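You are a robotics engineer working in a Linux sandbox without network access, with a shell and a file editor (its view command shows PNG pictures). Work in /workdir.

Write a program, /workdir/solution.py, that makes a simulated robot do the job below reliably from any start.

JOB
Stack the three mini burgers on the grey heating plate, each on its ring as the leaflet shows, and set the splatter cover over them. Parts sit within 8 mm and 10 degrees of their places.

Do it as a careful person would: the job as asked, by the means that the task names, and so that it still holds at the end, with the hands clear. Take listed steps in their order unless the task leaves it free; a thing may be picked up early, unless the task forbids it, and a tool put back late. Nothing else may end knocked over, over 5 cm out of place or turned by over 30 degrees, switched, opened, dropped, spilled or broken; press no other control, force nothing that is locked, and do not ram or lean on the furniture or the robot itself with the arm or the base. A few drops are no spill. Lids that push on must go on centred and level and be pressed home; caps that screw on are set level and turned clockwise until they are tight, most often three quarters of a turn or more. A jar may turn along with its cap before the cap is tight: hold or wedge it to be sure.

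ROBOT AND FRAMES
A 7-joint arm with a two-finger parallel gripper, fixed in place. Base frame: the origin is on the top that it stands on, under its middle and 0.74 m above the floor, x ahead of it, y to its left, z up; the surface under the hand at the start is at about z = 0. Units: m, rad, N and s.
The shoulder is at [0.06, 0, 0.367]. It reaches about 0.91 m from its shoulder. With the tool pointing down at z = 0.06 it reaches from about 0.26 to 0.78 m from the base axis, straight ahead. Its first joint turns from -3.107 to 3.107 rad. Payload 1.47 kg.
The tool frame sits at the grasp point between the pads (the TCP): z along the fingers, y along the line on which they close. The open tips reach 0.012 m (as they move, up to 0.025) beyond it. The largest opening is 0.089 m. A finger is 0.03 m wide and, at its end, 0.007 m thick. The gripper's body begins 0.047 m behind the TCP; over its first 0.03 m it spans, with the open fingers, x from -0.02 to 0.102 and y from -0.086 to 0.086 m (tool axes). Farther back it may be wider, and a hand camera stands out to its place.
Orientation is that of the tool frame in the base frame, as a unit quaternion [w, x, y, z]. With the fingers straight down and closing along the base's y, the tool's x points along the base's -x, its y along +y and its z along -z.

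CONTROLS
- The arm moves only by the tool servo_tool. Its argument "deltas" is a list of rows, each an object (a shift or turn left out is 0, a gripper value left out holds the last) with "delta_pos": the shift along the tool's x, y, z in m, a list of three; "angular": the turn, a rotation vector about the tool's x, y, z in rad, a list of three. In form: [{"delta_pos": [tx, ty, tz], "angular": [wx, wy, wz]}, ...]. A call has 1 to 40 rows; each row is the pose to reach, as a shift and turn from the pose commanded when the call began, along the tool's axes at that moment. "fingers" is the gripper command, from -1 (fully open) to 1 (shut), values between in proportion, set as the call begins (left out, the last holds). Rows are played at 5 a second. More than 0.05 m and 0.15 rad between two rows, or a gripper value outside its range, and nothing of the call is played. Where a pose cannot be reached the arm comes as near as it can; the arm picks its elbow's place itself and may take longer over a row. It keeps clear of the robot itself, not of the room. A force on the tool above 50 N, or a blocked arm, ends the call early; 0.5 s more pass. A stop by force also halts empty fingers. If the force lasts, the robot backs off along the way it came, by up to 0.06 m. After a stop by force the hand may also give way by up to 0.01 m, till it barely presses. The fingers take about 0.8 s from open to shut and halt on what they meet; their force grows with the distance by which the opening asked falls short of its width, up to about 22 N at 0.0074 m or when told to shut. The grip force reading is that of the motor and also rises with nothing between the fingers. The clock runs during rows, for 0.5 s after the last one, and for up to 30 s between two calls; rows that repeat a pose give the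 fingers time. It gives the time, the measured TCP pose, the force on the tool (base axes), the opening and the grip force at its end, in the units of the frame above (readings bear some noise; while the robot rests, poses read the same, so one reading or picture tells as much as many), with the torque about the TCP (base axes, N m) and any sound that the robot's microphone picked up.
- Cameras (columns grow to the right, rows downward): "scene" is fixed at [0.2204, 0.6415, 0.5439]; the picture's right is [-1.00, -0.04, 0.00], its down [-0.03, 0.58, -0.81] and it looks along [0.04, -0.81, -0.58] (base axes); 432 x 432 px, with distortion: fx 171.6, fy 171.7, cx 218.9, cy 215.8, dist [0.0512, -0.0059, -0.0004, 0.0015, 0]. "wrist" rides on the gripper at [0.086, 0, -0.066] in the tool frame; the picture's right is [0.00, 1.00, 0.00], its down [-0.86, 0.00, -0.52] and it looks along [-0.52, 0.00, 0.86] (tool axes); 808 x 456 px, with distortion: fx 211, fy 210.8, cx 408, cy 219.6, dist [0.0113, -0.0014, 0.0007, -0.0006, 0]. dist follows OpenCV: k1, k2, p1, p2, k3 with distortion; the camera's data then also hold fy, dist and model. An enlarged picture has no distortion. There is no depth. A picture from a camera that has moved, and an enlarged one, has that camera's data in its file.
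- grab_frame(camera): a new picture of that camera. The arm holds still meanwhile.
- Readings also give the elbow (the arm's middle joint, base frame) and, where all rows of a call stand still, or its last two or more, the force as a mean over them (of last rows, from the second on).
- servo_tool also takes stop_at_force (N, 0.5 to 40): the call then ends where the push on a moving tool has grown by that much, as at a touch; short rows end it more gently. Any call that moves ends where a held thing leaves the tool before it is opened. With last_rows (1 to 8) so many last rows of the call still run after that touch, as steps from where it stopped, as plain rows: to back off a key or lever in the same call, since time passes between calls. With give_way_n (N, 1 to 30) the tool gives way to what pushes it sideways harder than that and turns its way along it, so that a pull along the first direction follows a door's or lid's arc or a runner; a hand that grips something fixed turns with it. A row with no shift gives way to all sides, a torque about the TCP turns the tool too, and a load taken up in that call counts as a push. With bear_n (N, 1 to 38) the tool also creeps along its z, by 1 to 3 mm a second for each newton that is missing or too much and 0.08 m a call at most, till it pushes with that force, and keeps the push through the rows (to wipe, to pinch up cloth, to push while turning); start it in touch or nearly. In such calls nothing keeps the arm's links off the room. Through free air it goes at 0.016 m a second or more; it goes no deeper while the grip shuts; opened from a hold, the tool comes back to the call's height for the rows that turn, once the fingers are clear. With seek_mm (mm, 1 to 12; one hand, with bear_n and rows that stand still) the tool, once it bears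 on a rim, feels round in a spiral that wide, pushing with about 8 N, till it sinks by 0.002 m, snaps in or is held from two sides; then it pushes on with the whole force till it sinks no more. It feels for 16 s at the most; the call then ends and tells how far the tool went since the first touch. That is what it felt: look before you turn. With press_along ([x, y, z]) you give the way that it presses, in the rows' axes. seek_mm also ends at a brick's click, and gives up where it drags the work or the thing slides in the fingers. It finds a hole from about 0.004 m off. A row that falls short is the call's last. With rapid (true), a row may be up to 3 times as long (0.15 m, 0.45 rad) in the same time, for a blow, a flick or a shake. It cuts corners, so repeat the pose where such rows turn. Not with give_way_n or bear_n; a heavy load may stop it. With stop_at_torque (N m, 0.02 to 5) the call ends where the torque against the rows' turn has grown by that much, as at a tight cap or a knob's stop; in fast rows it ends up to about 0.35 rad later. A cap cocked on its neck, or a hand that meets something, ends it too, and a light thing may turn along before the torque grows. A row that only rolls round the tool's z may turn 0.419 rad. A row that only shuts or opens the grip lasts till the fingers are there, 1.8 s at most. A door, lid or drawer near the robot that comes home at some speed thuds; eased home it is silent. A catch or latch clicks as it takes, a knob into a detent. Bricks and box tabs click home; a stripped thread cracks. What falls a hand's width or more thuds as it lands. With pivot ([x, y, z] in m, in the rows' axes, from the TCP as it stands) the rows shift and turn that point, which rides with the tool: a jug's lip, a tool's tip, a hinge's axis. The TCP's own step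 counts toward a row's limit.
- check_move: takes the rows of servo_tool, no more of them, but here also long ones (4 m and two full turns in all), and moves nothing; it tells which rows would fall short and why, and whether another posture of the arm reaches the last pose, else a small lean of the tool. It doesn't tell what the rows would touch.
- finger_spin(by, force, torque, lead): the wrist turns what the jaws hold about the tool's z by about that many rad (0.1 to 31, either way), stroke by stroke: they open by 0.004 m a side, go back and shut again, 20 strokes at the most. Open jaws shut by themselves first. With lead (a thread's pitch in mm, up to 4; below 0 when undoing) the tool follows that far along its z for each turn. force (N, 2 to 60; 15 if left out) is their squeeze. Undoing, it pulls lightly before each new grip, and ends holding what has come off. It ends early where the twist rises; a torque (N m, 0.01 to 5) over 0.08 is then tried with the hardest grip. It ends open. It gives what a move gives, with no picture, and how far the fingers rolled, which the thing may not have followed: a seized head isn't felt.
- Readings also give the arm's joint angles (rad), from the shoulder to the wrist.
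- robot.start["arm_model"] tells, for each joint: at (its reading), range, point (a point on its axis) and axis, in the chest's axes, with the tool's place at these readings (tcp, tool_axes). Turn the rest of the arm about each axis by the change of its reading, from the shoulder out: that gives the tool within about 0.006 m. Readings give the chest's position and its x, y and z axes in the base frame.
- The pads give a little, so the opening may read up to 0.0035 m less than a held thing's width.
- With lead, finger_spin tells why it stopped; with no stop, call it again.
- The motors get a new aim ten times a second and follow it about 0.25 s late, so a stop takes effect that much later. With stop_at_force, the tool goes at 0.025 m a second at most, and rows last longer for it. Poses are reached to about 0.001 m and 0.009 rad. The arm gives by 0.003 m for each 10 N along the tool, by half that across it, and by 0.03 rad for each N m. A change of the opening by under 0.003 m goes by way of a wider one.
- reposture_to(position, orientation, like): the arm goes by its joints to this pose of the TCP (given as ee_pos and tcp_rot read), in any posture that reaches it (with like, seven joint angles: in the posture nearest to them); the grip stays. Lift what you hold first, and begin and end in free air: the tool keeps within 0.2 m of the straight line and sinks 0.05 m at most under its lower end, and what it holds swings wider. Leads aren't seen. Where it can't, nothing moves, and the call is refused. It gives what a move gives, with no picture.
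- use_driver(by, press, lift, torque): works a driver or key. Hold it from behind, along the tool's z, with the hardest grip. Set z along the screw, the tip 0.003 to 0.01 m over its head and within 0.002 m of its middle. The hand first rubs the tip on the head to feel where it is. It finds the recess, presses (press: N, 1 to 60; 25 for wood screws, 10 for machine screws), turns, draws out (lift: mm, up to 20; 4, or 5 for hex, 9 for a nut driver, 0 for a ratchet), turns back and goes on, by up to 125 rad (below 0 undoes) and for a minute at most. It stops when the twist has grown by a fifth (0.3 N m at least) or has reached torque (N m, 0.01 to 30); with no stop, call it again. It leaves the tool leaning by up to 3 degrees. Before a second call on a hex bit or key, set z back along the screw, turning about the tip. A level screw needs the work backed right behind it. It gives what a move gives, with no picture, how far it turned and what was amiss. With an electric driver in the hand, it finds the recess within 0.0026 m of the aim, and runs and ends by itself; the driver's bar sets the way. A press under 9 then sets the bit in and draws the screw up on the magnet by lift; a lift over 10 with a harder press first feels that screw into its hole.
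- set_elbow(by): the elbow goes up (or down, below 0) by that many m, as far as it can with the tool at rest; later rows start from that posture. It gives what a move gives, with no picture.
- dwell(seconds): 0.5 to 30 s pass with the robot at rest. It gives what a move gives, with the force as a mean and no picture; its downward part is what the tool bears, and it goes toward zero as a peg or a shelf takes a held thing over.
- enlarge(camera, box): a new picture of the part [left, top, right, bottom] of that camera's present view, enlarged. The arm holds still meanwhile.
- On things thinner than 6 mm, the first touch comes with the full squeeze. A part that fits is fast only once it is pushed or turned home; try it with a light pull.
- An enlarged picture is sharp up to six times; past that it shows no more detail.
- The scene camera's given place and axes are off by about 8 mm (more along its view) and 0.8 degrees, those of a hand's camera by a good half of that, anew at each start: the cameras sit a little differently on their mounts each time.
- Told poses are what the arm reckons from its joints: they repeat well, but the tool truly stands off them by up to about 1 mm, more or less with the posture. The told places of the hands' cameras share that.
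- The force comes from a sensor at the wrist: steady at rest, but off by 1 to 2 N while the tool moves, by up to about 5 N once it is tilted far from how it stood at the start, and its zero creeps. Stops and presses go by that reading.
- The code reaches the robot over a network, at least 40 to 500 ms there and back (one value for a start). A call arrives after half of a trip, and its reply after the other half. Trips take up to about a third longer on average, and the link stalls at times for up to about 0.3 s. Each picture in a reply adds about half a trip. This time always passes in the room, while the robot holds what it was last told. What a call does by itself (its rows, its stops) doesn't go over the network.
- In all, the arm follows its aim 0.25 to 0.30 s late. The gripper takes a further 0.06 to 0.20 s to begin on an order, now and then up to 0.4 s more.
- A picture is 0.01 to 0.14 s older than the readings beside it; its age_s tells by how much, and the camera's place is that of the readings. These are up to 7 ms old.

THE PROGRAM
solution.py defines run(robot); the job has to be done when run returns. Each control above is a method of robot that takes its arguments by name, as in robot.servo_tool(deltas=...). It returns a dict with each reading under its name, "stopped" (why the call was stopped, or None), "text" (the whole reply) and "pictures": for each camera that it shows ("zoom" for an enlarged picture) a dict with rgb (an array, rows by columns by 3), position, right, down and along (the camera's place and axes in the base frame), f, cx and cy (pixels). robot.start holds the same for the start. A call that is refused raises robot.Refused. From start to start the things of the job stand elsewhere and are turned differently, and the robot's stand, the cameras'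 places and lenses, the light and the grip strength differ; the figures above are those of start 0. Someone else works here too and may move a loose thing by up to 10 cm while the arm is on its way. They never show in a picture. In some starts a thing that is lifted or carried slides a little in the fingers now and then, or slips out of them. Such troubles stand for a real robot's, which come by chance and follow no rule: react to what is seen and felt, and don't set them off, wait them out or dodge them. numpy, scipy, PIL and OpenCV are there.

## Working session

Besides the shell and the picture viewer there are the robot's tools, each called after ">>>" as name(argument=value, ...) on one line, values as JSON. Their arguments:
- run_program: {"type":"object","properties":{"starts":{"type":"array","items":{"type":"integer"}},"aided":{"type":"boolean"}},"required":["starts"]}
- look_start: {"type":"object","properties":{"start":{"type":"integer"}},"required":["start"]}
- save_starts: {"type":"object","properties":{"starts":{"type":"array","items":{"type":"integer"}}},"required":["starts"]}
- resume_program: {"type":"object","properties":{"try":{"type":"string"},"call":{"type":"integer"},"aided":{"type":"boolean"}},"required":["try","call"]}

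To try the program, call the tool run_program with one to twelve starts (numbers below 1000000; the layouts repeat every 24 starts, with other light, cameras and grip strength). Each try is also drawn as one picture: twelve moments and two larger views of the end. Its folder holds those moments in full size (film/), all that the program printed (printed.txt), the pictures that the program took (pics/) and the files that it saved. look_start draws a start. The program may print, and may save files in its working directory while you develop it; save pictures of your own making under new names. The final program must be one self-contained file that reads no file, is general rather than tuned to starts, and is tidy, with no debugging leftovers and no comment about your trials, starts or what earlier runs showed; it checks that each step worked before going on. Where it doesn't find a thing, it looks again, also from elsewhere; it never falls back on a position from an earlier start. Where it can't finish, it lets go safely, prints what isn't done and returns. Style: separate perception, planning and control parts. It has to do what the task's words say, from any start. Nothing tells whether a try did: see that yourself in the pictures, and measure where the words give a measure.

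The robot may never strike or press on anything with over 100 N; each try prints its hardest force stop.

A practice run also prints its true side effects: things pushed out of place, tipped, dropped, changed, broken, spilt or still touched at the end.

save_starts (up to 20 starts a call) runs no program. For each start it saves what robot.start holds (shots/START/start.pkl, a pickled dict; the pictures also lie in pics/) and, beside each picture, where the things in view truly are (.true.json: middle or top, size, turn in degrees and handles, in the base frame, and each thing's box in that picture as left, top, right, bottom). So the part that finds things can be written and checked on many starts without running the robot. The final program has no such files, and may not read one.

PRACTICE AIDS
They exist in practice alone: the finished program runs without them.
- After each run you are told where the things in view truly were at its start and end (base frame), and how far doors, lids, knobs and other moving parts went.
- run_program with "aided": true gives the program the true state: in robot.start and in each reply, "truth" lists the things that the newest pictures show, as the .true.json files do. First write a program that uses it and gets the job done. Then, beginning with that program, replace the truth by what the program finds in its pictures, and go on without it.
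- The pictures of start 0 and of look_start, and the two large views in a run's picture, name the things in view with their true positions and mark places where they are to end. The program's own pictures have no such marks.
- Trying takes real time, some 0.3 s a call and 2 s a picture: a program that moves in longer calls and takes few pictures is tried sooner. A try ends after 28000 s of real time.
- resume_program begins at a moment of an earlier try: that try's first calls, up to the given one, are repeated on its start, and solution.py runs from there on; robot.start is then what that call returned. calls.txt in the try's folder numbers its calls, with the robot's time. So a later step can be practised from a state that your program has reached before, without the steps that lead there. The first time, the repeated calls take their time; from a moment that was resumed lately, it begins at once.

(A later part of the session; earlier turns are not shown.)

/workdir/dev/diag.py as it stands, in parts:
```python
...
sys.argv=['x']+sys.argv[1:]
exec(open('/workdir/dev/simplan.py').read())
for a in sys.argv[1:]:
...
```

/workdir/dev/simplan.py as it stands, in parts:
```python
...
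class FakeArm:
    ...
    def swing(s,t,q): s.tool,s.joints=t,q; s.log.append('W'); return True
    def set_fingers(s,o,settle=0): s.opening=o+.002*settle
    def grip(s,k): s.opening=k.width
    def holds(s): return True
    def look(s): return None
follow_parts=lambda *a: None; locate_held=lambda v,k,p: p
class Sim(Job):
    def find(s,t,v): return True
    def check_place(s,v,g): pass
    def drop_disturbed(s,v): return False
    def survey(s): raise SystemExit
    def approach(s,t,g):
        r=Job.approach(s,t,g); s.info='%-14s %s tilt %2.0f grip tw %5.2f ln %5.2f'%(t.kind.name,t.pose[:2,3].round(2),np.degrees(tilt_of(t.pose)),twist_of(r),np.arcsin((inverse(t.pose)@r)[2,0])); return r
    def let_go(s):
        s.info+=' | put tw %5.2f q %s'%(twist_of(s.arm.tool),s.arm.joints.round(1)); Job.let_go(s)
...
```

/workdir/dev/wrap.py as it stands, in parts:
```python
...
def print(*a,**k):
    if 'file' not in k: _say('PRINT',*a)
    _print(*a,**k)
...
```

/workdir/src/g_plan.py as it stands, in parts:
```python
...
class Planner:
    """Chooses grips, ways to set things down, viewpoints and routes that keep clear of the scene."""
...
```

```bash
cd /workdir && python - <<'E'
s=open('dev/simplan.py').read()
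s=s.replace("""    def set_fingers(s,o,settle=0): s.opening=o+.002*settle
    def grip(s,k): s.opening=k.width
""","""    def set_fingers(s,o): s.opening=o
    def squeeze(s,o): s.opening=o+.003
    def load_stirred(s): return False
    def is_at(s,p,t=.003): return True
""")
s=s.replace("""class Sim(Job):
""","""_wo=Planner.way_out
def _w(s,*a): print('   way out'); return _wo(s,*a)
Planner.way_out=_w
class Sim(Job):
""")
open('dev/simplan.py','w').write(s)
E
nproc; python dev/simplan.py 022_start49 022_start112 -v 2>&1 | cut -c1-170
```

```text
2
1 chicken fillet [ 0.28 -0.2 ] tilt  0 grip tw  0.21 ln  0.00 | put tw -0.09 q [-1.2  0.4  0.   2.9 -0.  -0.2  0.1] Wssssssss 0.8s
2 bun base       [0.48 0.01] tilt  0 grip tw -0.02 ln -0.00 | put tw -0.03 q [-0.5  0.3  0.   3.  -0.  -0.2  0. ] WWWssssWWWsss 3.9s
3 bun base       [0.31 0.2 ] tilt  0 grip tw  0.11 ln -0.00 | put tw -0.03 q [-0.8  0.4  0.   2.8 -0.  -0.   0. ] WWWssssWWWWsss 0.9s
4 bun base       [0.33 0.34] tilt  0 grip tw -0.11 ln  0.00 | put tw  0.14 q [-0.9  0.4  0.   2.6 -0.   0.1 -0.1] WWWssssWWWWsss 0.9s
5 chicken fillet [ 0.15 -0.24] tilt  0 grip tw -0.09 ln  0.00 | put tw -0.12 q [-0.9  0.4  0.   2.6 -0.   0.1  0.1] Wssssssss 0.6s
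6 patty          [ 0.25 -0.47] tilt  0 grip tw -0.11 ln  0.00 | put tw -0.03 q [-0.8  0.3  0.   2.8 -0.   0.   0. ] WssssWsss 0.5s
7 patty          [ 0.59 -0.57] tilt  0 grip tw  0.83 ln  0.60 | put tw  1.82 q [-0.8  0.3  0.   2.7  0.9  0.7 -3. ] WWWWWWsssWWWsss 13.3s
8 onion ring     [ 0.22 -0.39] tilt  0 grip tw -0.12 ln  0.00 | put tw -0.12 q [-0.9  0.3  0.   2.6 -0.   0.2  0.1] Wssssssss 0.7s
9 cheddar square [ 0.41 -0.43] tilt  0 grip tw -0.69 ln  0.00 | put tw  0.75 q [-0.8  0.2  0.   2.8 -0.   0.1 -0.8] WssssWWWsss 1.6s
10 cheddar square [ 0.41 -0.52] tilt  0 grip tw -0.60 ln -0.15 | put tw  0.48 q [-0.4  0.2 -0.1  2.9 -0.3  0.2 -0.2] WssssWWWsss 3.0s
11 cheddar square [ 0.41 -0.61] tilt  0 grip tw -0.53 ln -0.00 | put tw -0.64 q [-0.9  0.3  0.   2.6 -0.   0.2  0.6] WWssssWsss 1.9s
12 tomato slice   [ 0.3  -0.56] tilt  0 grip tw  0.38 ln -0.15 | put tw -0.03 q [-0.5  0.1  0.   2.9 -0.   0.3  0. ] WssssWsss 3.9s
13 patty          [ 0.34 -0.74] tilt  0 grip tw -0.11 ln  0.45 | put tw  0.49 q [-0.7  0.2 -0.   2.8  2.4  0.3 -2.9] WWWssssWWWWsss 9.7s
14 bun top        [ 0.34 -0.  ] tilt  0 grip tw  0.26 ln -0.15 | put tw -0.03 q [-0.3  0.1 -0.2  2.9  0.1  0.3 -0. ] WWWsssssss 4.2s
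15 bun top        [0.44 0.1 ] tilt  0 grip tw  0.02 ln  0.00 | put tw -0.03 q [-0.8  0.1  0.   2.9 -0.   0.1  0. ] WssssWWsss 0.6s
16 bun top        [0.41 0.2 ] tilt 12 grip tw -0.49 ln  0.00 | put tw -0.12 q [-0.9  0.3  0.   2.6 -0.   0.2  0.1] WssssWWWsss 0.8s
17 splatter cover [ 0.42 -0.21] tilt  0 grip tw  0.64 ln  0.00 | put tw  0.75 q [-0.7 -0.1 -0.   2.9 -0.   0.3 -0.8] ssssssWWWssss 0.9s
022_start49 moves 17 covered True cpu 48
1 bun base       [0.23 0.09] tilt  0 grip tw  0.01 ln -0.30 | put tw  0.66 q [ 0.4  0.3 -0.1  2.9 -0.7  0.3  0. ] Wssssssss 6.7s
2 patty          [ 0.24 -0.04] tilt  0 grip tw -1.35 ln  0.00 | put tw  0.11 q [-1.4  0.4  0.   2.9 -0.  -0.1 -0.1] WWWWWsssWWWWWsss 4.5s
3 bun base       [0.17 0.5 ] tilt  0 grip tw -0.04 ln -0.15 | put tw -0.45 q [0.7 0.3 0.1 2.9 0.5 0.1 0. ] WWWWssssWsss 2.9s
4 bun base       [0.27 0.56] tilt  0 grip tw  0.10 ln -0.00 | put tw  0.08 q [-0.2  0.4 -0.   2.7 -3.  -0.   2.8] WssssWWWWWWWWsss 5.7s
5 chicken fillet [ 0.2  -0.26] tilt  0 grip tw  0.02 ln -0.00 | put tw  0.08 q [-0.2  0.3 -0.1  2.7 -3.  -0.1  2.8] WWWssssWWWWWWWWsss 7.0s
6 patty          [ 0.1  -0.26] tilt  0 grip tw  0.11 ln  0.00 | put tw  0.14 q [ 0.3  0.4 -0.1  2.7 -2.9 -0.1  2.7] WWWssssWWWWWWWsss 6.9s
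7 patty          [ 0.11 -0.41] tilt  0 grip tw  0.14 ln -0.15 | put tw  0.32 q [ 0.7  0.2 -0.   2.9 -0.2  0.2 -0.1] WWWWWssssWWWWWsss 4.8s
8 cheddar square [ 0.41 -0.18] tilt  0 grip tw -1.09 ln  0.00 | put tw -0.38 q [ 0.3  0.3  0.1  2.7  2.9 -0.2 -2.5] WWWWWWWsssWWWWWWWWsss 4.9s
9 onion ring     [ 0.51 -0.26] tilt  0 grip tw  0.00 ln -0.15 | put tw  0.85 q [ 0.1  0.4 -0.   2.6  2.8 -0.3  2.8] WWWssssWWWWWWWWsss 9.1s
10 cheddar square [ 0.41 -0.27] tilt  0 grip tw -0.91 ln -0.15 | put tw -0.71 q [0.5 0.1 0.2 2.9 0.4 0.2 0.3] WWssssWWWWsss 3.2s
11 cheddar square [ 0.41 -0.36] tilt  0 grip tw -0.79 ln  0.15 | put tw  0.08 q [-0.6  0.1  0.3  2.9 -3.  -0.   2.7] WssX!sWssssWWWWWsX!ss 3.4s
12 tomato slice   [ 0.29 -0.33] tilt  0 grip tw  0.19 ln -0.15 | put tw -0.20 q [0.7 0.1 0.  2.9 0.1 0.3 0.1] WssssWWWWsss 3.8s
13 patty          [ 0.53 -0.43] tilt  0 grip tw -0.05 ln -0.00 | put tw  0.14 q [ 0.4  0.3 -0.1  2.7 -2.9 -0.2  2.7] WWWssssWWWWWWWWsss 9.1s
14 bun top        [0.22 0.37] tilt  0 grip tw  0.16 ln -0.15 | put tw -0.20 q [ 0.7  0.1 -0.   2.9  0.1  0.3  0.1] WssssWsss 3.7s
15 bun top        [0.51 0.29] tilt  0 grip tw -0.05 ln  0.15 | put tw -1.18 q [ 0.9  0.2  0.   2.9  2.2 -0.2 -0.5] WssssWWWWWsss 9.3s
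16 bun top        [0.43 0.44] tilt  0 grip tw -0.09 ln  0.15 | put tw -1.25 q [ 0.4  0.2  0.   2.9  2.3 -0.2 -0.5] WssssWWWWWWWsss 10.4s
17 splatter cover [0.41 0.03] tilt  0 grip tw -0.26 ln  0.15 | put tw -0.39 q [ 0.5 -0.1  0.1  2.9  2.8 -0.2 -2.1] WsssssWWWWWWWWssss 4.0s
022_start112 moves 17 covered True cpu 99
```

>>> run_program(starts=[110,112,113,121,132,142,120,127,134,136,137,140], aided=true)

```text
start 110: the program ran to its end; ended at 773 s after 454 calls; force stops 0; side effects: none; picture: runs/024_start110/film.png
truly, at the start (base frame, m): heating plate middle [0.263, -0.053, 0.007], turned -92.0 degrees; mini bun base middle [0.268, -0.074, 0.014], turned -117.0 degrees; mini patty middle [0.457, -0.551, 0.006], turned 16.0 degrees; cheddar square middle [0.414, -0.458, 0.02], turned -90.0 degrees; tomato slice middle [0.126, -0.478, 0.005], turned -134.0 degrees; mini bun top middle [0.224, 0.319, 0.022], turned -147.0 degrees; mini bun base middle [0.384, 0.413, 0.008], turned -56.0 degrees; mini patty middle [0.289, -0.382, 0.016], turned 169.0 degrees; cheddar square middle [0.414, -0.37, 0.02], turned -90.0 degrees; mini patty middle [0.298, -0.232, 0.016], turned -63.0 degrees; mini bun top middle [0.171, 0.402, 0.022], turned -9.0 degrees; mini bun base middle [0.16, 0.185, 0.018], turned 103.0 degrees; chicken fillet middle [0.122, -0.256, 0.008], turned -11.0 degrees; onion ring middle [0.601, -0.343, 0.006], turned 10.0 degrees; cheddar square middle [0.414, -0.282, 0.02], turned -90.0 degrees; mini bun top middle [0.432, 0.32, 0.012], turned -16.0 degrees
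truly, at the end (base frame, m): heating plate middle [0.263, -0.053, 0.007], turned -92.0 degrees; mini bun base middle [0.263, -0.053, 0.014], turned -133.0 degrees; mini patty middle [0.263, -0.053, 0.044], turned 89.0 degrees; mini bun top middle [0.267, 0.034, 0.059], turned 164.0 degrees; mini bun base middle [0.26, -0.139, 0.014], turned -119.0 degrees; cheddar square middle [0.265, 0.028, 0.036], turned -2.0 degrees; mini patty middle [0.262, -0.053, 0.028], turned 4.0 degrees; mini bun top middle [0.262, -0.14, 0.065], turned -129.0 degrees; mini bun base middle [0.267, 0.032, 0.014], turned 144.0 degrees; chicken fillet middle [0.26, -0.138, 0.029], turned 42.0 degrees; cheddar square middle [0.265, -0.053, 0.036], turned -2.0 degrees; mini bun top middle [0.262, -0.053, 0.062], turned -3.0 degrees; splatter cover middle [0.264, -0.054, 0.057], turned -92.0 degrees; leaflet middle [0.642, 0.042, 0.133], turned -95.0 degrees; fillings board middle [0.328, -0.37, 0.009], turned -90.0 degrees
Trouble: there is no way to set the splatter cover down.
Done: the three burgers are stacked and covered.

start 112: the program ran to its end; ended at 680 s after 423 calls; force stops 0; side effects: none; picture: runs/024_start112/film.png
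truly, at the start (base frame, m): heating plate middle [0.242, 0.061, 0.007], turned -93.0 degrees; mini bun base middle [0.269, 0.56, 0.008], turned -75.0 degrees; mini patty middle [0.533, -0.425, 0.006], turned 137.0 degrees; cheddar square middle [0.414, -0.358, 0.02], turned -90.0 degrees; tomato slice middle [0.288, -0.334, 0.015], turned 146.0 degrees; mini bun top middle [0.511, 0.294, 0.012], turned 106.0 degrees; mini bun base middle [0.226, 0.093, 0.014], turned 132.0 degrees; mini patty middle [0.237, -0.039, 0.012], turned 77.0 degrees; cheddar square middle [0.414, -0.27, 0.02], turned -90.0 degrees; mini patty middle [0.11, -0.405, 0.006], turned 13.0 degrees; mini bun top middle [0.221, 0.366, 0.022], turned -122.0 degrees; mini bun base middle [0.169, 0.496, 0.018], turned 121.0 degrees; chicken fillet middle [0.203, -0.258, 0.018], turned -112.0 degrees; onion ring middle [0.507, -0.257, 0.006], turned -50.0 degrees; cheddar square middle [0.414, -0.182, 0.02], turned -90.0 degrees; mini bun top middle [0.428, 0.442, 0.012], turned -107.0 degrees
truly, at the end (base frame, m): heating plate middle [0.242, 0.061, 0.007], turned -93.0 degrees; mini bun base middle [0.238, -0.026, 0.014], turned -152.0 degrees; mini patty middle [0.242, 0.061, 0.044], turned -151.0 degrees; mini bun top middle [0.241, 0.061, 0.062], turned 27.0 degrees; mini bun base middle [0.243, 0.061, 0.014], turned 158.0 degrees; mini patty middle [0.243, 0.06, 0.028], turned -180.0 degrees; cheddar square middle [0.248, 0.147, 0.036], turned 0.0 degrees; mini patty middle [0.248, 0.146, 0.028], turned 130.0 degrees; mini bun top middle [0.248, 0.147, 0.059], turned -169.0 degrees; mini bun base middle [0.248, 0.146, 0.014], turned 88.0 degrees; chicken fillet middle [0.237, -0.025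, 0.029], turned -56.0 degrees; cheddar square middle [0.244, 0.061, 0.036], turned -3.0 degrees; mini bun top middle [0.238, -0.025, 0.065], turned 130.0 degrees; splatter cover middle [0.244, 0.06, 0.057], turned -93.0 degrees; leaflet middle [0.665, 0.03, 0.133], turned -93.0 degrees
Done: the three burgers are stacked and covered.

start 113: the program ran to its end; ended at 807 s after 534 calls; force stops 0; side effects: none; picture: runs/024_start113/film.png
truly, at the start (base frame, m): heating plate middle [0.294, -0.207, 0.007], turned -84.0 degrees; mini bun base middle [0.163, -0.018, 0.017], turned -100.0 degrees; mini patty middle [0.118, -0.501, 0.006], turned -105.0 degrees; cheddar square middle [0.414, -0.608, 0.02], turned -90.0 degrees; tomato slice middle [0.322, -0.437, 0.015], turned -91.0 degrees; mini bun top middle [0.422, 0.192, 0.012], turned 143.0 degrees; mini bun base middle [0.259, 0.014, 0.018], turned 73.0 degrees; mini patty middle [0.081, -0.25, 0.006], turned -179.0 degrees; cheddar square middle [0.414, -0.52, 0.02], turned -90.0 degrees; mini patty middle [0.165, -0.275, 0.006], turned 12.0 degrees; mini bun top middle [0.246, 0.093, 0.022], turned -99.0 degrees; mini bun base middle [0.297, 0.304, 0.008], turned -65.0 degrees; chicken fillet middle [0.217, -0.517, 0.018], turned 90.0 degrees; onion ring middle [0.142, -0.606, 0.006], turned 167.0 degrees; cheddar square middle [0.414, -0.432, 0.02], turned -90.0 degrees; mini bun top middle [0.474, 0.027, 0.012], turned 177.0 degrees
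truly, at the end (base frame, m): heating plate middle [0.294, -0.207, 0.007], turned -84.0 degrees; mini bun base middle [0.295, -0.207, 0.014], turned -152.0 degrees; mini patty middle [0.295, -0.206, 0.044], turned -83.0 degrees; cheddar square middle [0.304, -0.293, 0.051], turned -85.0 degrees; mini bun top middle [0.303, -0.292, 0.065], turned 73.0 degrees; mini bun base middle [0.286, -0.121, 0.014], turned 78.0 degrees; mini patty middle [0.284, -0.121, 0.028], turned -113.0 degrees; cheddar square middle [0.286, -0.121, 0.036], turned 6.0 degrees; mini patty middle [0.294, -0.207, 0.028], turned 48.0 degrees; mini bun top middle [0.285, -0.123, 0.059], turned -170.0 degrees; mini bun base middle [0.304, -0.291, 0.014], turned -148.0 degrees; chicken fillet middle [0.303, -0.291, 0.029], turned 113.0 degrees; cheddar square middle [0.295, -0.207, 0.036], turned 9.0 degrees; mini bun top middle [0.293, -0.207, 0.062], turned 108.0 degrees; splatter cover middle [0.294, -0.207, 0.057], turned 96.0 degrees; leaflet middle [0.662, -0.219, 0.133], turned -90.0 degrees
Trouble: there is no way to set the splatter cover down.
Trouble: there is no way to set the splatter cover down.
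Trouble: there is no way to set the splatter cover down.
Trouble: there is no way to set the splatter cover down.
Trouble: there is no way to set the splatter cover down.
Done: the three burgers are stacked and covered.

start 121: the program ran to its end; ended at 936 s after 438 calls; force stops 0; side effects: none; picture: runs/024_start121/film.png
truly, at the start (base frame, m): heating plate middle [0.273, -0.2, 0.007], turned -90.0 degrees; mini bun base middle [0.311, 0.203, 0.018], turned 98.0 degrees; mini patty middle [0.591, -0.572, 0.006], turned -68.0 degrees; cheddar square middle [0.414, -0.608, 0.02], turned -90.0 degrees; tomato slice middle [0.301, -0.557, 0.015], turned -101.0 degrees; mini bun top middle [0.344, -0.001, 0.022], turned 135.0 degrees; mini bun base middle [0.475, 0.008, 0.008], turned -3.0 degrees; mini patty middle [0.245, -0.474, 0.016], turned -170.0 degrees; cheddar square middle [0.414, -0.52, 0.02], turned -90.0 degrees; mini patty middle [0.345, -0.737, 0.006], turned -101.0 degrees; mini bun top middle [0.44, 0.097, 0.012], turned -157.0 degrees; mini bun base middle [0.327, 0.336, 0.008], turned 24.0 degrees; chicken fillet middle [0.282, -0.197, 0.014], turned 6.0 degrees; onion ring middle [0.217, -0.391, 0.016], turned 173.0 degrees; cheddar square middle [0.414, -0.432, 0.02], turned -90.0 degrees; mini bun top middle [0.417, 0.197, 0.019], turned 22.0 degrees
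truly, at the end (base frame, m): heating plate middle [0.273, -0.2, 0.007], turned -90.0 degrees; mini bun base middle [0.273, -0.2, 0.014], turned 9.0 degrees; mini patty middle [0.624, -0.633, 0.006], turned -68.0 degrees; cheddar square middle [0.273, -0.287, 0.051], turned -90.0 degrees; tomato slice middle [0.274, -0.114, 0.042], turned -87.0 degrees; mini bun top middle [0.344, -0.001, 0.022], turned 135.0 degrees; mini bun base middle [0.274, -0.114, 0.014], turned -22.0 degrees; mini patty middle [0.273, -0.2, 0.028], turned -140.0 degrees; cheddar square middle [0.273, -0.114, 0.036], turned 2.0 degrees; mini patty middle [0.273, -0.114, 0.028], turned -117.0 degrees; mini bun top middle [0.44, 0.097, 0.012], turned -157.0 degrees; mini bun base middle [0.272, -0.287, 0.014], turned -81.0 degrees; chicken fillet middle [0.273, -0.286, 0.029], turned -26.0 degrees; onion ring middle [0.272, -0.285, 0.043], turned -172.0 degrees; cheddar square middle [0.274, -0.201, 0.036], turned -90.0 degrees; mini bun top middle [0.417, 0.197, 0.019], turned 22.0 degrees
Trouble: the bun base is not in the hand.
Trouble: there is no way to grip the patty.
Trouble: no part for the next step can be found or gripped.
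Trouble: there is no way to grip the patty.
Trouble: no part for the next step can be found or gripped.
Trouble: there is no way to grip the patty.
Trouble: no part for the next step can be found or gripped.
Trouble: there is no way to grip the patty.
Trouble: there is no way to grip the patty.
Not done: burger 1 lacks bun top
Not done: burger 2 lacks patty, bun top
Not done: burger 3 lacks bun top
Not done: the cover is not in its place.

start 132: the program ran to its end; ended at 517 s after 352 calls; force stops 0; side effects: none; picture: runs/024_start132/film.png
truly, at the start (base frame, m): heating plate middle [0.293, -0.212, 0.007], turned -92.0 degrees; mini bun base middle [0.283, -0.144, 0.014], turned -130.0 degrees; mini patty middle [0.115, -0.598, 0.006], turned -174.0 degrees; cheddar square middle [0.414, -0.608, 0.02], turned -90.0 degrees; tomato slice middle [0.393, -0.736, 0.005], turned 73.0 degrees; mini bun top middle [0.383, 0.163, 0.022], turned -123.0 degrees; mini bun base middle [0.325, 0.305, 0.008], turned 47.0 degrees; mini patty middle [0.063, -0.415, 0.006], turned 4.0 degrees; cheddar square middle [0.414, -0.52, 0.02], turned -90.0 degrees; mini patty middle [0.176, -0.333, 0.006], turned 76.0 degrees; mini bun top middle [0.454, 0.044, 0.012], turned -144.0 degrees; mini bun base middle [0.268, 0.018, 0.018], turned -149.0 degrees; chicken fillet middle [0.266, -0.325, 0.016], turned -170.0 degrees; onion ring middle [0.533, -0.654, 0.006], turned -146.0 degrees; cheddar square middle [0.414, -0.432, 0.02], turned -90.0 degrees; mini bun top middle [0.489, 0.251, 0.012], turned -103.0 degrees
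truly, at the end (base frame, m): heating plate middle [0.293, -0.212, 0.007], turned -92.0 degrees; mini bun base middle [0.295, -0.126, 0.014], turned -147.0 degrees; mini patty middle [0.294, -0.212, 0.044], turned -175.0 degrees; cheddar square middle [0.291, -0.298, 0.051], turned -92.0 degrees; tomato slice middle [0.297, -0.127, 0.042], turned -139.0 degrees; mini bun top middle [0.294, -0.213, 0.062], turned 174.0 degrees; mini bun base middle [0.291, -0.298, 0.014], turned -45.0 degrees; mini patty middle [0.295, -0.127, 0.028], turned 77.0 degrees; cheddar square middle [0.295, -0.126, 0.036], turned -2.0 degrees; mini patty middle [0.292, -0.212, 0.028], turned 105.0 degrees; mini bun top middle [0.296, -0.127, 0.059], turned -175.0 degrees; mini bun base middle [0.294, -0.211, 0.014], turned 166.0 degrees; chicken fillet middle [0.29, -0.298, 0.029], turned 144.0 degrees; cheddar square middle [0.294, -0.212, 0.036], turned -2.0 degrees; mini bun top middle [0.289, -0.298, 0.065], turned 179.0 degrees; splatter cover middle [0.293, -0.214, 0.057], turned -92.0 degrees
Done: the three burgers are stacked and covered.

start 142: the program ran to its end; ended at 566 s after 400 calls; force stops 0; side effects: none; picture: runs/024_start142/film.png
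truly, at the start (base frame, m): heating plate middle [0.288, 0.156, 0.007], turned -85.0 degrees; mini bun base middle [0.16, 0.065, 0.008], turned 107.0 degrees; mini patty middle [0.2, -0.037, 0.016], turned -118.0 degrees; cheddar square middle [0.414, -0.258, 0.02], turned -90.0 degrees; tomato slice middle [0.551, -0.105, 0.005], turned -95.0 degrees; mini bun top middle [0.3, 0.268, 0.02], turned -113.0 degrees; mini bun base middle [0.147, 0.648, 0.018], turned 91.0 degrees; mini patty middle [0.057, -0.263, 0.006], turned -101.0 degrees; cheddar square middle [0.414, -0.17, 0.02], turned -90.0 degrees; mini patty middle [0.139, -0.352, 0.006], turned -170.0 degrees; mini bun top middle [0.141, 0.43, 0.022], turned -132.0 degrees; mini bun base middle [0.414, 0.539, 0.008], turned 37.0 degrees; chicken fillet middle [0.236, -0.199, 0.018], turned -13.0 degrees; onion ring middle [0.331, -0.089, 0.016], turned 161.0 degrees; cheddar square middle [0.414, -0.082, 0.02], turned -90.0 degrees; mini bun top middle [0.288, 0.42, 0.018], turned 70.0 degrees
truly, at the end (base frame, m): heating plate middle [0.288, 0.156, 0.007], turned -85.0 degrees; mini bun base middle [0.297, 0.068, 0.014], turned 172.0 degrees; mini patty middle [0.288, 0.156, 0.028], turned -82.0 degrees; cheddar square middle [0.296, 0.07, 0.051], turned 5.0 degrees; mini bun top middle [0.28, 0.242, 0.059], turned -167.0 degrees; mini bun base middle [0.288, 0.156, 0.014], turned 36.0 degrees; mini patty middle [0.279, 0.241, 0.028], turned 39.0 degrees; cheddar square middle [0.28, 0.241, 0.036], turned 5.0 degrees; mini patty middle [0.288, 0.156, 0.044], turned -60.0 degrees; mini bun top middle [0.296, 0.069, 0.065], turned 142.0 degrees; mini bun base middle [0.28, 0.241, 0.014], turned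 27.0 degrees; chicken fillet middle [0.297, 0.07, 0.029], turned 38.0 degrees; cheddar square middle [0.289, 0.156, 0.036], turned 5.0 degrees; mini bun top middle [0.288, 0.157, 0.062], turned 59.0 degrees; splatter cover middle [0.288, 0.156, 0.057], turned -85.0 degrees; leaflet middle [0.632, 0.222, 0.133], turned -95.0 degrees
Trouble: the bun top is not in the hand.
Trouble: the onion ring is not in the hand.
Done: the three burgers are stacked and covered.

start 120: the program ran to its end; ended at 658 s after 383 calls; force stops 0; side effects: none; picture: runs/024_start120/film.png
truly, at the start (base frame, m): heating plate middle [0.273, -0.2, 0.007], turned -90.0 degrees; mini bun base middle [0.201, 0.058, 0.018], turned -53.0 degrees; mini patty middle [0.234, -0.513, 0.016], turned -97.0 degrees; cheddar square middle [0.414, -0.608, 0.02], turned -90.0 degrees; tomato slice middle [0.435, -0.699, 0.005], turned -73.0 degrees; mini bun top middle [0.406, 0.161, 0.017], turned 80.0 degrees; mini bun base middle [0.524, 0.268, 0.008], turned 62.0 degrees; mini patty middle [0.558, -0.449, 0.006], turned 68.0 degrees; cheddar square middle [0.414, -0.52, 0.02], turned -90.0 degrees; mini patty middle [0.276, -0.401, 0.016], turned -161.0 degrees; mini bun top middle [0.433, 0.026, 0.012], turned 93.0 degrees; mini bun base middle [0.185, 0.306, 0.015], turned 153.0 degrees; chicken fillet middle [0.178, -0.3, 0.008], turned -145.0 degrees; onion ring middle [0.32, -0.683, 0.006], turned -179.0 degrees; cheddar square middle [0.414, -0.432, 0.02], turned -90.0 degrees; mini bun top middle [0.292, 0.02, 0.02], turned 167.0 degrees
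truly, at the end (base frame, m): heating plate middle [0.273, -0.201, 0.007], turned -90.0 degrees; mini bun base middle [0.274, -0.116, 0.014], turned -85.0 degrees; mini patty middle [0.273, -0.115, 0.028], turned -66.0 degrees; cheddar square middle [0.272, -0.286, 0.051], turned -90.0 degrees; tomato slice middle [0.273, -0.115, 0.042], turned 63.0 degrees; mini bun top middle [0.273, -0.287, 0.065], turned 37.0 degrees; mini bun base middle [0.273, -0.288, 0.014], turned -34.0 degrees; mini patty middle [0.273, -0.202, 0.044], turned 83.0 degrees; cheddar square middle [0.271, -0.114, 0.036], turned 4.0 degrees; mini patty middle [0.272, -0.201, 0.028], turned -101.0 degrees; mini bun top middle [0.273, -0.201, 0.062], turned 62.0 degrees; mini bun base middle [0.273, -0.2, 0.014], turned 122.0 degrees; chicken fillet middle [0.272, -0.287, 0.029], turned 154.0 degrees; cheddar square middle [0.274, -0.202, 0.036], turned -88.0 degrees; mini bun top middle [0.273, -0.115, 0.059], turned 45.0 degrees; splatter cover middle [0.273, -0.204, 0.057], turned -90.0 degrees
Trouble: the hand does not get where it should.
Done: the three burgers are stacked and covered.

start 127: the program ran to its end; ended at 547 s after 367 calls; force stops 0; side effects: none; picture: runs/024_start127/film.png
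truly, at the start (base frame, m): heating plate middle [0.328, 0.113, 0.007], turned 146.0 degrees; mini bun base middle [0.306, 0.254, 0.008], turned 30.0 degrees; mini patty middle [0.681, -0.298, 0.006], turned -67.0 degrees; cheddar square middle [0.687, -0.102, 0.02], turned -45.0 degrees; tomato slice middle [0.752, 0.017, 0.005], turned -56.0 degrees; mini bun top middle [0.297, 0.417, 0.012], turned 134.0 degrees; mini patty middle [0.569, -0.276, 0.016], turned -48.0 degrees; cheddar square middle [0.625, -0.039, 0.02], turned -45.0 degrees; mini patty middle [0.276, -0.009, 0.006], turned 8.0 degrees; mini bun top middle [0.29, 0.151, 0.018], turned 135.0 degrees; mini bun base middle [-0.042, 0.465, 0.008], turned 36.0 degrees; chicken fillet middle [0.391, -0.07, 0.015], turned 148.0 degrees; onion ring middle [0.601, -0.191, 0.016], turned 38.0 degrees; cheddar square middle [0.563, 0.023, 0.02], turned -45.0 degrees; mini bun top middle [0.19, 0.464, 0.012], turned -139.0 degrees; splatter cover middle [0.454, 0.257, 0.051], turned 137.0 degrees
truly, at the end (base frame, m): heating plate middle [0.328, 0.113, 0.007], turned 146.0 degrees; mini bun base middle [0.258, 0.162, 0.014], turned 42.0 degrees; mini patty middle [0.327, 0.112, 0.044], turned -26.0 degrees; cheddar square middle [0.257, 0.163, 0.051], turned 54.0 degrees; mini bun top middle [0.257, 0.162, 0.065], turned 130.0 degrees; mini bun base middle [0.328, 0.113, 0.014], turned -108.0 degrees; mini patty middle [0.399, 0.064, 0.028], turned -7.0 degrees; cheddar square middle [0.328, 0.114, 0.036], turned -35.0 degrees; mini patty middle [0.327, 0.113, 0.028], turned 49.0 degrees; mini bun top middle [0.399, 0.065, 0.059], turned -155.0 degrees; mini bun base middle [0.399, 0.065, 0.014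], turned -43.0 degrees; chicken fillet middle [0.257, 0.162, 0.029], turned -146.0 degrees; onion ring middle [0.255, 0.162, 0.043], turned 93.0 degrees; cheddar square middle [0.4, 0.064, 0.036], turned -34.0 degrees; mini bun top middle [0.328, 0.113, 0.062], turned 160.0 degrees; splatter cover middle [0.328, 0.113, 0.057], turned 146.0 degrees
Trouble: the bun top is not in the hand.
Trouble: the bun top is not in the hand.
Done: the three burgers are stacked and covered.

start 134: the program ran to its end; ended at 687 s after 418 calls; force stops 0; side effects: none; picture: runs/024_start134/film.png
truly, at the start (base frame, m): heating plate middle [0.263, -0.053, 0.007], turned -92.0 degrees; mini bun base middle [0.268, -0.074, 0.014], turned -117.0 degrees; mini patty middle [0.457, -0.551, 0.006], turned 16.0 degrees; cheddar square middle [0.414, -0.458, 0.02], turned -90.0 degrees; tomato slice middle [0.126, -0.478, 0.005], turned -134.0 degrees; mini bun top middle [0.224, 0.319, 0.022], turned -147.0 degrees; mini bun base middle [0.384, 0.413, 0.008], turned -56.0 degrees; mini patty middle [0.289, -0.382, 0.016], turned 169.0 degrees; cheddar square middle [0.414, -0.37, 0.02], turned -90.0 degrees; mini patty middle [0.298, -0.232, 0.016], turned -63.0 degrees; mini bun top middle [0.171, 0.402, 0.022], turned -9.0 degrees; mini bun base middle [0.16, 0.185, 0.018], turned 103.0 degrees; chicken fillet middle [0.122, -0.256, 0.008], turned -11.0 degrees; onion ring middle [0.601, -0.343, 0.006], turned 10.0 degrees; cheddar square middle [0.414, -0.282, 0.02], turned -90.0 degrees; mini bun top middle [0.432, 0.32, 0.012], turned -16.0 degrees
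truly, at the end (base frame, m): heating plate middle [0.263, -0.053, 0.007], turned -92.0 degrees; mini bun base middle [0.264, -0.052, 0.014], turned -133.0 degrees; mini patty middle [0.263, -0.053, 0.044], turned 59.0 degrees; cheddar square middle [0.262, -0.139, 0.051], turned -3.0 degrees; mini bun top middle [0.266, 0.034, 0.059], turned -165.0 degrees; mini bun base middle [0.261, -0.139, 0.014], turned -163.0 degrees; cheddar square middle [0.268, 0.033, 0.036], turned -3.0 degrees; mini patty middle [0.263, -0.052, 0.028], turned -22.0 degrees; mini bun top middle [0.26, -0.139, 0.065], turned -130.0 degrees; mini bun base middle [0.267, 0.033, 0.014], turned 26.0 degrees; chicken fillet middle [0.26, -0.139, 0.029], turned 48.0 degrees; cheddar square middle [0.265, -0.053, 0.036], turned -1.0 degrees; mini bun top middle [0.263, -0.052, 0.062], turned -92.0 degrees; splatter cover middle [0.263, -0.053, 0.057], turned -92.0 degrees; leaflet middle [0.642, 0.042, 0.133], turned -95.0 degrees; fillings board middle [0.328, -0.37, 0.009], turned -90.0 degrees
Trouble: the bun base is not in the hand.
Trouble: the tomato slice is not in the hand.
Done: the three burgers are stacked and covered.

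start 136: the program ran to its end; ended at 895 s after 469 calls; force stops 0; side effects: none; picture: runs/024_start136/film.png
truly, at the start (base frame, m): heating plate middle [0.242, 0.061, 0.007], turned -93.0 degrees; mini bun base middle [0.269, 0.56, 0.008], turned -75.0 degrees; mini patty middle [0.533, -0.425, 0.006], turned 137.0 degrees; cheddar square middle [0.414, -0.358, 0.02], turned -90.0 degrees; tomato slice middle [0.288, -0.334, 0.015], turned 146.0 degrees; mini bun top middle [0.511, 0.294, 0.012], turned 106.0 degrees; mini bun base middle [0.226, 0.093, 0.014], turned 132.0 degrees; mini patty middle [0.237, -0.039, 0.012], turned 77.0 degrees; cheddar square middle [0.414, -0.27, 0.02], turned -90.0 degrees; mini patty middle [0.11, -0.405, 0.006], turned 13.0 degrees; mini bun top middle [0.221, 0.366, 0.022], turned -122.0 degrees; mini bun base middle [0.169, 0.496, 0.018], turned 121.0 degrees; chicken fillet middle [0.203, -0.258, 0.018], turned -112.0 degrees; onion ring middle [0.507, -0.257, 0.006], turned -50.0 degrees; cheddar square middle [0.414, -0.182, 0.02], turned -90.0 degrees; mini bun top middle [0.428, 0.442, 0.012], turned -107.0 degrees
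truly, at the end (base frame, m): heating plate middle [0.242, 0.061, 0.007], turned -93.0 degrees; mini bun base middle [0.237, -0.025, 0.014], turned -150.0 degrees; mini patty middle [0.243, 0.06, 0.044], turned -165.0 degrees; cheddar square middle [0.237, -0.025, 0.051], turned -4.0 degrees; tomato slice middle [0.25, 0.148, 0.042], turned -142.0 degrees; mini bun top middle [0.243, 0.06, 0.062], turned 147.0 degrees; mini bun base middle [0.243, 0.061, 0.014], turned 143.0 degrees; mini patty middle [0.242, 0.061, 0.028], turned 163.0 degrees; cheddar square middle [0.248, 0.146, 0.036], turned -3.0 degrees; mini patty middle [0.248, 0.146, 0.028], turned 131.0 degrees; mini bun top middle [0.248, 0.147, 0.059], turned -168.0 degrees; mini bun base middle [0.248, 0.146, 0.014], turned 58.0 degrees; chicken fillet middle [0.239, -0.026, 0.029], turned -56.0 degrees; onion ring middle [0.237, -0.025, 0.043], turned 23.0 degrees; cheddar square middle [0.244, 0.061, 0.036], turned -1.0 degrees; mini bun top middle [0.238, -0.025, 0.065], turned 129.0 degrees
Trouble: the cheddar square is not in the hand.
Trouble: no part for the next step can be found or gripped.
Done: the three burgers are stacked and covered.

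start 137: the program ran to its end; ended at 650 s after 373 calls; force stops 0; side effects: none; picture: runs/024_start137/film.png
truly, at the start (base frame, m): heating plate middle [0.294, -0.207, 0.007], turned -84.0 degrees; mini bun base middle [0.163, -0.018, 0.017], turned -100.0 degrees; mini patty middle [0.118, -0.501, 0.006], turned -105.0 degrees; cheddar square middle [0.414, -0.608, 0.02], turned -90.0 degrees; tomato slice middle [0.322, -0.437, 0.015], turned -91.0 degrees; mini bun top middle [0.422, 0.192, 0.012], turned 143.0 degrees; mini bun base middle [0.259, 0.014, 0.018], turned 73.0 degrees; mini patty middle [0.081, -0.25, 0.006], turned -179.0 degrees; cheddar square middle [0.414, -0.52, 0.02], turned -90.0 degrees; mini patty middle [0.165, -0.275, 0.006], turned 12.0 degrees; mini bun top middle [0.246, 0.093, 0.022], turned -99.0 degrees; mini bun base middle [0.297, 0.304, 0.008], turned -65.0 degrees; chicken fillet middle [0.217, -0.517, 0.018], turned 90.0 degrees; onion ring middle [0.142, -0.606, 0.006], turned 167.0 degrees; cheddar square middle [0.414, -0.432, 0.02], turned -90.0 degrees; mini bun top middle [0.474, 0.027, 0.012], turned 177.0 degrees
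truly, at the end (base frame, m): heating plate middle [0.294, -0.207, 0.007], turned -84.0 degrees; mini bun base middle [0.295, -0.208, 0.014], turned -136.0 degrees; mini patty middle [0.294, -0.206, 0.044], turned -53.0 degrees; cheddar square middle [0.304, -0.293, 0.051], turned -84.0 degrees; tomato slice middle [0.289, -0.122, 0.042], turned -42.0 degrees; mini bun top middle [0.302, -0.293, 0.065], turned 58.0 degrees; mini bun base middle [0.285, -0.123, 0.014], turned 95.0 degrees; mini patty middle [0.283, -0.121, 0.028], turned -128.0 degrees; cheddar square middle [0.287, -0.122, 0.036], turned 5.0 degrees; mini patty middle [0.293, -0.206, 0.028], turned 33.0 degrees; mini bun top middle [0.285, -0.123, 0.059], turned -139.0 degrees; mini bun base middle [0.303, -0.293, 0.014], turned -148.0 degrees; chicken fillet middle [0.303, -0.293, 0.029], turned 112.0 degrees; cheddar square middle [0.293, -0.207, 0.036], turned -81.0 degrees; mini bun top middle [0.294, -0.207, 0.062], turned 123.0 degrees; splatter cover middle [0.294, -0.208, 0.057], turned -84.0 degrees
Trouble: there is no way to set the splatter cover down.
Done: the three burgers are stacked and covered.

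start 140: the program ran to its end; ended at 597 s after 345 calls; force stops 0; side effects: none; picture: runs/024_start140/film.png
truly, at the start (base frame, m): heating plate middle [0.285, 0.257, 0.007], turned -91.0 degrees; mini bun base middle [0.294, 0.349, 0.014], turned 51.0 degrees; mini patty middle [0.203, -0.137, 0.016], turned 105.0 degrees; cheddar square middle [0.414, -0.158, 0.02], turned -90.0 degrees; tomato slice middle [0.293, -0.063, 0.015], turned 62.0 degrees; mini bun top middle [0.238, 0.603, 0.022], turned 53.0 degrees; mini bun base middle [0.223, 0.461, 0.018], turned -95.0 degrees; mini patty middle [0.123, -0.225, 0.006], turned -74.0 degrees; cheddar square middle [0.414, -0.07, 0.02], turned -90.0 degrees; mini patty middle [0.243, 0.05, 0.016], turned -22.0 degrees; mini bun top middle [0.46, 0.544, 0.012], turned 92.0 degrees; mini bun base middle [0.257, 0.782, 0.008], turned -148.0 degrees; chicken fillet middle [0.13, 0.272, 0.008], turned 153.0 degrees; onion ring middle [0.332, -0.186, 0.016], turned 39.0 degrees; cheddar square middle [0.414, 0.018, 0.02], turned -90.0 degrees; mini bun top middle [0.538, 0.649, 0.012], turned -164.0 degrees
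truly, at the end (base frame, m): heating plate middle [0.285, 0.257, 0.007], turned -91.0 degrees; cheddar square middle [0.283, 0.171, 0.051], turned -2.0 degrees; mini bun top middle [0.286, 0.343, 0.059], turned 37.0 degrees; mini bun base middle [0.284, 0.257, 0.014], turned -125.0 degrees; mini patty middle [0.284, 0.257, 0.044], turned 60.0 degrees; cheddar square middle [0.285, 0.343, 0.036], turned 91.0 degrees; mini patty middle [0.284, 0.257, 0.028], turned 8.0 degrees; mini bun top middle [0.284, 0.256, 0.062], turned 106.0 degrees; mini bun base middle [0.283, 0.169, 0.014], turned -134.0 degrees; chicken fillet middle [0.283, 0.171, 0.029], turned 63.0 degrees; onion ring middle [0.283, 0.171, 0.043], turned 98.0 degrees; cheddar square middle [0.284, 0.258, 0.036], turned -91.0 degrees; mini bun top middle [0.283, 0.17, 0.065], turned -106.0 degrees; splatter cover middle [0.285, 0.257, 0.057], turned -91.0 degrees; leaflet middle [0.661, 0.238, 0.133], turned -92.0 degrees; bun board middle [0.308, 0.57, 0.005], turned -90.0 degrees
Done: the three burgers are stacked and covered.
```

```bash
cd /workdir; grep -c REFUSED runs/024*/dev.txt | tr '\n' ' '; echo; grep -n -B7 -A3 "no way to grip" runs/024_start121/dev.txt | head -40 | cut -c1-200; echo; grep -n -B8 "no way to set" runs/024_start113/dev.txt | cut -c1-200 | head -34
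```

```text
runs/024_start110/dev.txt:1 runs/024_start112/dev.txt:2 runs/024_start113/dev.txt:1 runs/024_start120/dev.txt:0 runs/024_start121/dev.txt:0 runs/024_start127/dev.txt:0 runs/024_start132/dev.txt:0 runs/024_start134/dev.txt:1 runs/024_start136/dev.txt:4 runs/024_start137/dev.txt:2 runs/024_start140/dev.txt:0 runs/024_start142/dev.txt:0 
72- 218.5 let go twist -0.03 [-0.74  0.28 -0.01  2.8   0.04  0.1   0.  ] [-0.1, 0.0, 0.4]
73- 219.7 #154 find patty 1 True at [ 0.2735 -0.2003  0.0278] tilt 0 ERR [ 0.5 -0.3 -0.2] true tilt 0 sup 0.97 sight 1.00
74- 219.7 adopted patty
75- 219.7 MOVE patty [ 0.59  -0.572 -0.   ] -> [ 0.2733 -0.1139  0.022 ]
76- 231.6 #158 find patty 1 True at [ 0.5915 -0.5727  0.0062] tilt 0 ERR [ 0.5 -0.7  0.2] true tilt 0 sup 0.89 sight 1.00
77- 236.5 #161 find patty 1 False at [ 0.5915 -0.5727  0.0062] tilt 0 ERR [-32.5  60.3   0.2] true tilt 0 sups [0.0, 0.0]
78- 236.5 #161 approach raised sups [0.86, 0.81]
79: 236.5 PRINT Trouble: there is no way to grip the patty.
80- 279.1 SURVEY 10 plate at [ 0.2733 -0.2     0.0065] tilt 0 ERR [ 0.3  0.  -0.5] true tilt 0 yawerr -0.1 mount [ 0.0049  0.0009 -0.0008] [-0.0081  0.0025 -0.0004]
81- 279.1 MOVE patty [ 0.344 -0.736  0.   ] -> [ 0.2734 -0.114   0.022 ]
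82- 306.4 #184 find patty 1 True at [ 0.3457 -0.7385  0.0062] tilt 0 ERR [ 0.7 -1.5  0.2] true tilt 0 sup 0.81 sight 1.00
--
146- 470.2 adopted tomato slice
147- 470.2 #300 next_move raised sups []
148- 470.2 PRINT Trouble: no part for the next step can be found or gripped.
149- 530.6 SURVEY 4 plate at [ 0.2733 -0.1999  0.0065] tilt 0 ERR [ 0.3  0.1 -0.5] true tilt 0 yawerr -0.1 mount [ 0.0049  0.0009 -0.0008] [-0.0081  0.0025 -0.0004]
150- 530.6 MOVE patty [ 0.622 -0.632  0.   ] -> [ 0.2733 -0.1999  0.038 ]
151- 564.3 #323 find patty 1 True at [ 0.6242 -0.6325  0.0061] tilt 0 ERR [0.2 0.5 0.1] true tilt 0 sup 1.00 sight 1.00
152- 564.3 #323 approach raised sups []
153: 564.3 PRINT Trouble: there is no way to grip the patty.
154- 605.2 SURVEY 4 plate at [ 0.2734 -0.1997  0.0065] tilt 0 ERR [ 0.4  0.3 -0.5] true tilt 0 yawerr -0.1 mount [ 0.0049  0.0009 -0.0008] [-0.0081  0.0025 -0.0004]
155- 605.2 #344 next_move raised sups []
156- 605.2 PRINT Trouble: no part for the next step can be found or gripped.
157- 664.6 SURVEY 4 plate at [ 0.2733 -0.1999  0.0065] tilt 0 ERR [ 0.3  0.1 -0.5] true tilt 0 yawerr -0.1 mount [ 0.0049  0.0009 -0.0008] [-0.0081  0.0025 -0.0004]
158- 664.6 MOVE patty [ 0.623 -0.632  0.   ] -> [ 0.2733 -0.1999  0.038 ]
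159- 698.4 #367 find patty 1 True at [ 0.6242 -0.6324  0.0061] tilt 0 ERR [0.2 0.6 0.1] true tilt 0 sup 1.00 sight 1.00
160- 698.4 #367 approach raised sups []
161: 698.4 PRINT Trouble: there is no way to grip the patty.
162- 740.4 SURVEY 4 plate at [ 0.2732 -0.1998  0.0065] tilt 0 ERR [ 0.2  0.2 -0.5] true tilt 0 yawerr -0.1 mount [ 0.0049  0.0009 -0.0008] [-0.0081  0.0025 -0.0004]
163- 740.4 #388 next_move raised sups []
164- 740.4 PRINT Trouble: no part for the next step can be found or gripped.
165- 799.0 SURVEY 4 plate at [ 0.2734 -0.1997  0.0065] tilt 0 ERR [ 0.4  0.3 -0.5] true tilt 0 yawerr -0.1 mount [ 0.0049  0.0009 -0.0008] [-0.0081  0.0025 -0.0004]
166- 799.0 MOVE patty [ 0.623 -0.632  0.   ] -> [ 0.2734 -0.1997  0.038 ]
167- 832.0 #411 find patty 1 True at [ 0.6243 -0.6331  0.0061] tilt 0 ERR [ 0.3 -0.1  0.1] true tilt 0 sup 1.00 sight 1.00
168- 843.9 #414 find patty 1 True at [ 0.6255 -0.6328  0.0062] tilt 0 ERR [1.5 0.2 0.2] true tilt 0 sup 0.81 sight 1.00
169- 843.9 #414 find patty 2 True at [ 0.6248 -0.633   0.0061] tilt 0 ERR [ 0.8 -0.   0.1] true tilt 0 sup 0.80 sight 1.00
170- 843.9 #414 approach raised sups []
171: 843.9 PRINT Trouble: there is no way to grip the patty.
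172- 886.4 SURVEY 4 plate at [ 0.2733 -0.2001  0.0065] tilt 0 ERR [ 0.3 -0.1 -0.5] true tilt 0 yawerr -0.1 mount [ 0.0049  0.0009 -0.0008] [-0.0081  0.0025 -0.0004]
173- 886.4 MOVE patty [ 0.623 -0.633  0.   ] -> [ 0.2733 -0.2001  0.038 ]

165- 451.4 let go twist 0.20 [-0.86  0.29 -0.01  2.58  0.01  0.25 -0.2 ] [-0.1, 0.1, 0.1]
166- 452.6 #302 find bun top 1 True at [ 0.3034 -0.2919  0.0651] tilt 0 ERR [0.4 0.1 0.1] true tilt 0 sup 0.86 sight 1.00
167- 452.6 adopted bun top
168- 457.0 #306 find splatter cover 1 True at [ 0.4586 -0.195   0.052 ] tilt 0 sup 0.82 sight 1.00
169- 460.2 #309 find splatter cover 1 True at [ 0.4587 -0.1952  0.0525] tilt 0 sup 0.79 sight 0.91
170- 460.2 #309 find splatter cover 2 True at [ 0.4586 -0.1951  0.0525] tilt 0 sup 0.80 sight 0.96
171- 460.2 grip twist 0.64 lean 0.00 in hand [  0.   -0.  107.4]
172- 467.6 squeeze 0.0120 0.024 28.2
173: 468.8 PRINT Trouble: there is no way to set the splatter cover down.
174- 470.0 #316 held [  1.1   0.5 109.1] w 0.024 g 27.8 at [ 0.4599 -0.1961  0.1413] tilt 0 sup 0.83 sight 0.88
175- 476.2 let go twist 0.64 [-0.49  0.33  0.03  2.34 -0.03  0.48 -0.61] [-0.6, 0.2, -0.4]
176- 508.3 SURVEY 0 plate at [ 0.2945 -0.2068  0.0065] tilt 0 ERR [ 0.5  0.2 -0.5] true tilt 0 yawerr 0.2 mount [-0.0019 -0.0011  0.0071] [-0.0042  0.0047 -0.0018]
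177- 518.5 #347 find splatter cover 1 True at [ 0.4578 -0.1939  0.0522] tilt 0 sup 0.80 sight 1.00
178- 522.0 #350 find splatter cover 1 True at [ 0.4583 -0.194   0.0526] tilt 0 sup 0.80 sight 0.90
179- 522.0 #350 find splatter cover 2 True at [ 0.4581 -0.194   0.0527] tilt 0 sup 0.81 sight 0.95
180- 522.0 grip twist 0.63 lean 0.00 in hand [  0.    0.  107.4]
181- 529.4 squeeze 0.0120 0.024 28.7
182: 531.2 PRINT Trouble: there is no way to set the splatter cover down.
183- 532.5 #357 held [ -0.7  -0.6 110.6] w 0.024 g 28.0 at [ 0.4585 -0.1945  0.1401] tilt 1 sup 0.82 sight 0.88
184- 539.1 let go twist 0.64 [-0.45  0.31  0.    2.36 -0.01  0.45 -0.63] [-0.6, 0.5, 0.1]
185- 569.8 SURVEY 0 plate at [ 0.2945 -0.2068  0.0065] tilt 0 ERR [ 0.5  0.2 -0.5] true tilt 0 yawerr 0.2 mount [-0.0019 -0.0011  0.0071] [-0.0042  0.0047 -0.0018]
186- 579.2 #388 find splatter cover 1 True at [ 0.4576 -0.1937  0.0522] tilt 0 sup 0.79 sight 1.00
187- 582.7 #391 find splatter cover 1 True at [ 0.4581 -0.194   0.0527] tilt 0 sup 0.80 sight 0.90
188- 582.7 #391 find splatter cover 2 True at [ 0.458  -0.1938  0.0528] tilt 0 sup 0.80 sight 0.95
189- 582.7 grip twist 0.63 lean 0.00 in hand [  0.    0.  107.4]
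190- 590.2 squeeze 0.0120 0.024 28.2
191: 591.3 PRINT Trouble: there is no way to set the splatter cover down.
--
194- 629.9 SURVEY 0 plate at [ 0.2944 -0.2067  0.0065] tilt 0 ERR [ 0.4  0.3 -0.5] true tilt 0 yawerr 0.2 mount [-0.0019 -0.0011  0.0071] [-0.0042  0.0047 -0.0018]
195- 639.8 #429 find splatter cover 1 True at [ 0.4566 -0.1928  0.052 ] tilt 0 sup 0.82 sight 1.00
196- 643.3 #432 find splatter cover 1 True at [ 0.4574 -0.193   0.0524] tilt 0 sup 0.78 sight 0.90
197- 643.3 #432 find splatter cover 2 True at [ 0.4571 -0.1929  0.0524] tilt 0 sup 0.81 sight 0.95
198- 643.3 grip twist 0.63 lean 0.00 in hand [  0.   -0.  107.4]
199- 650.7 squeeze 0.0120 0.024 27.6
```

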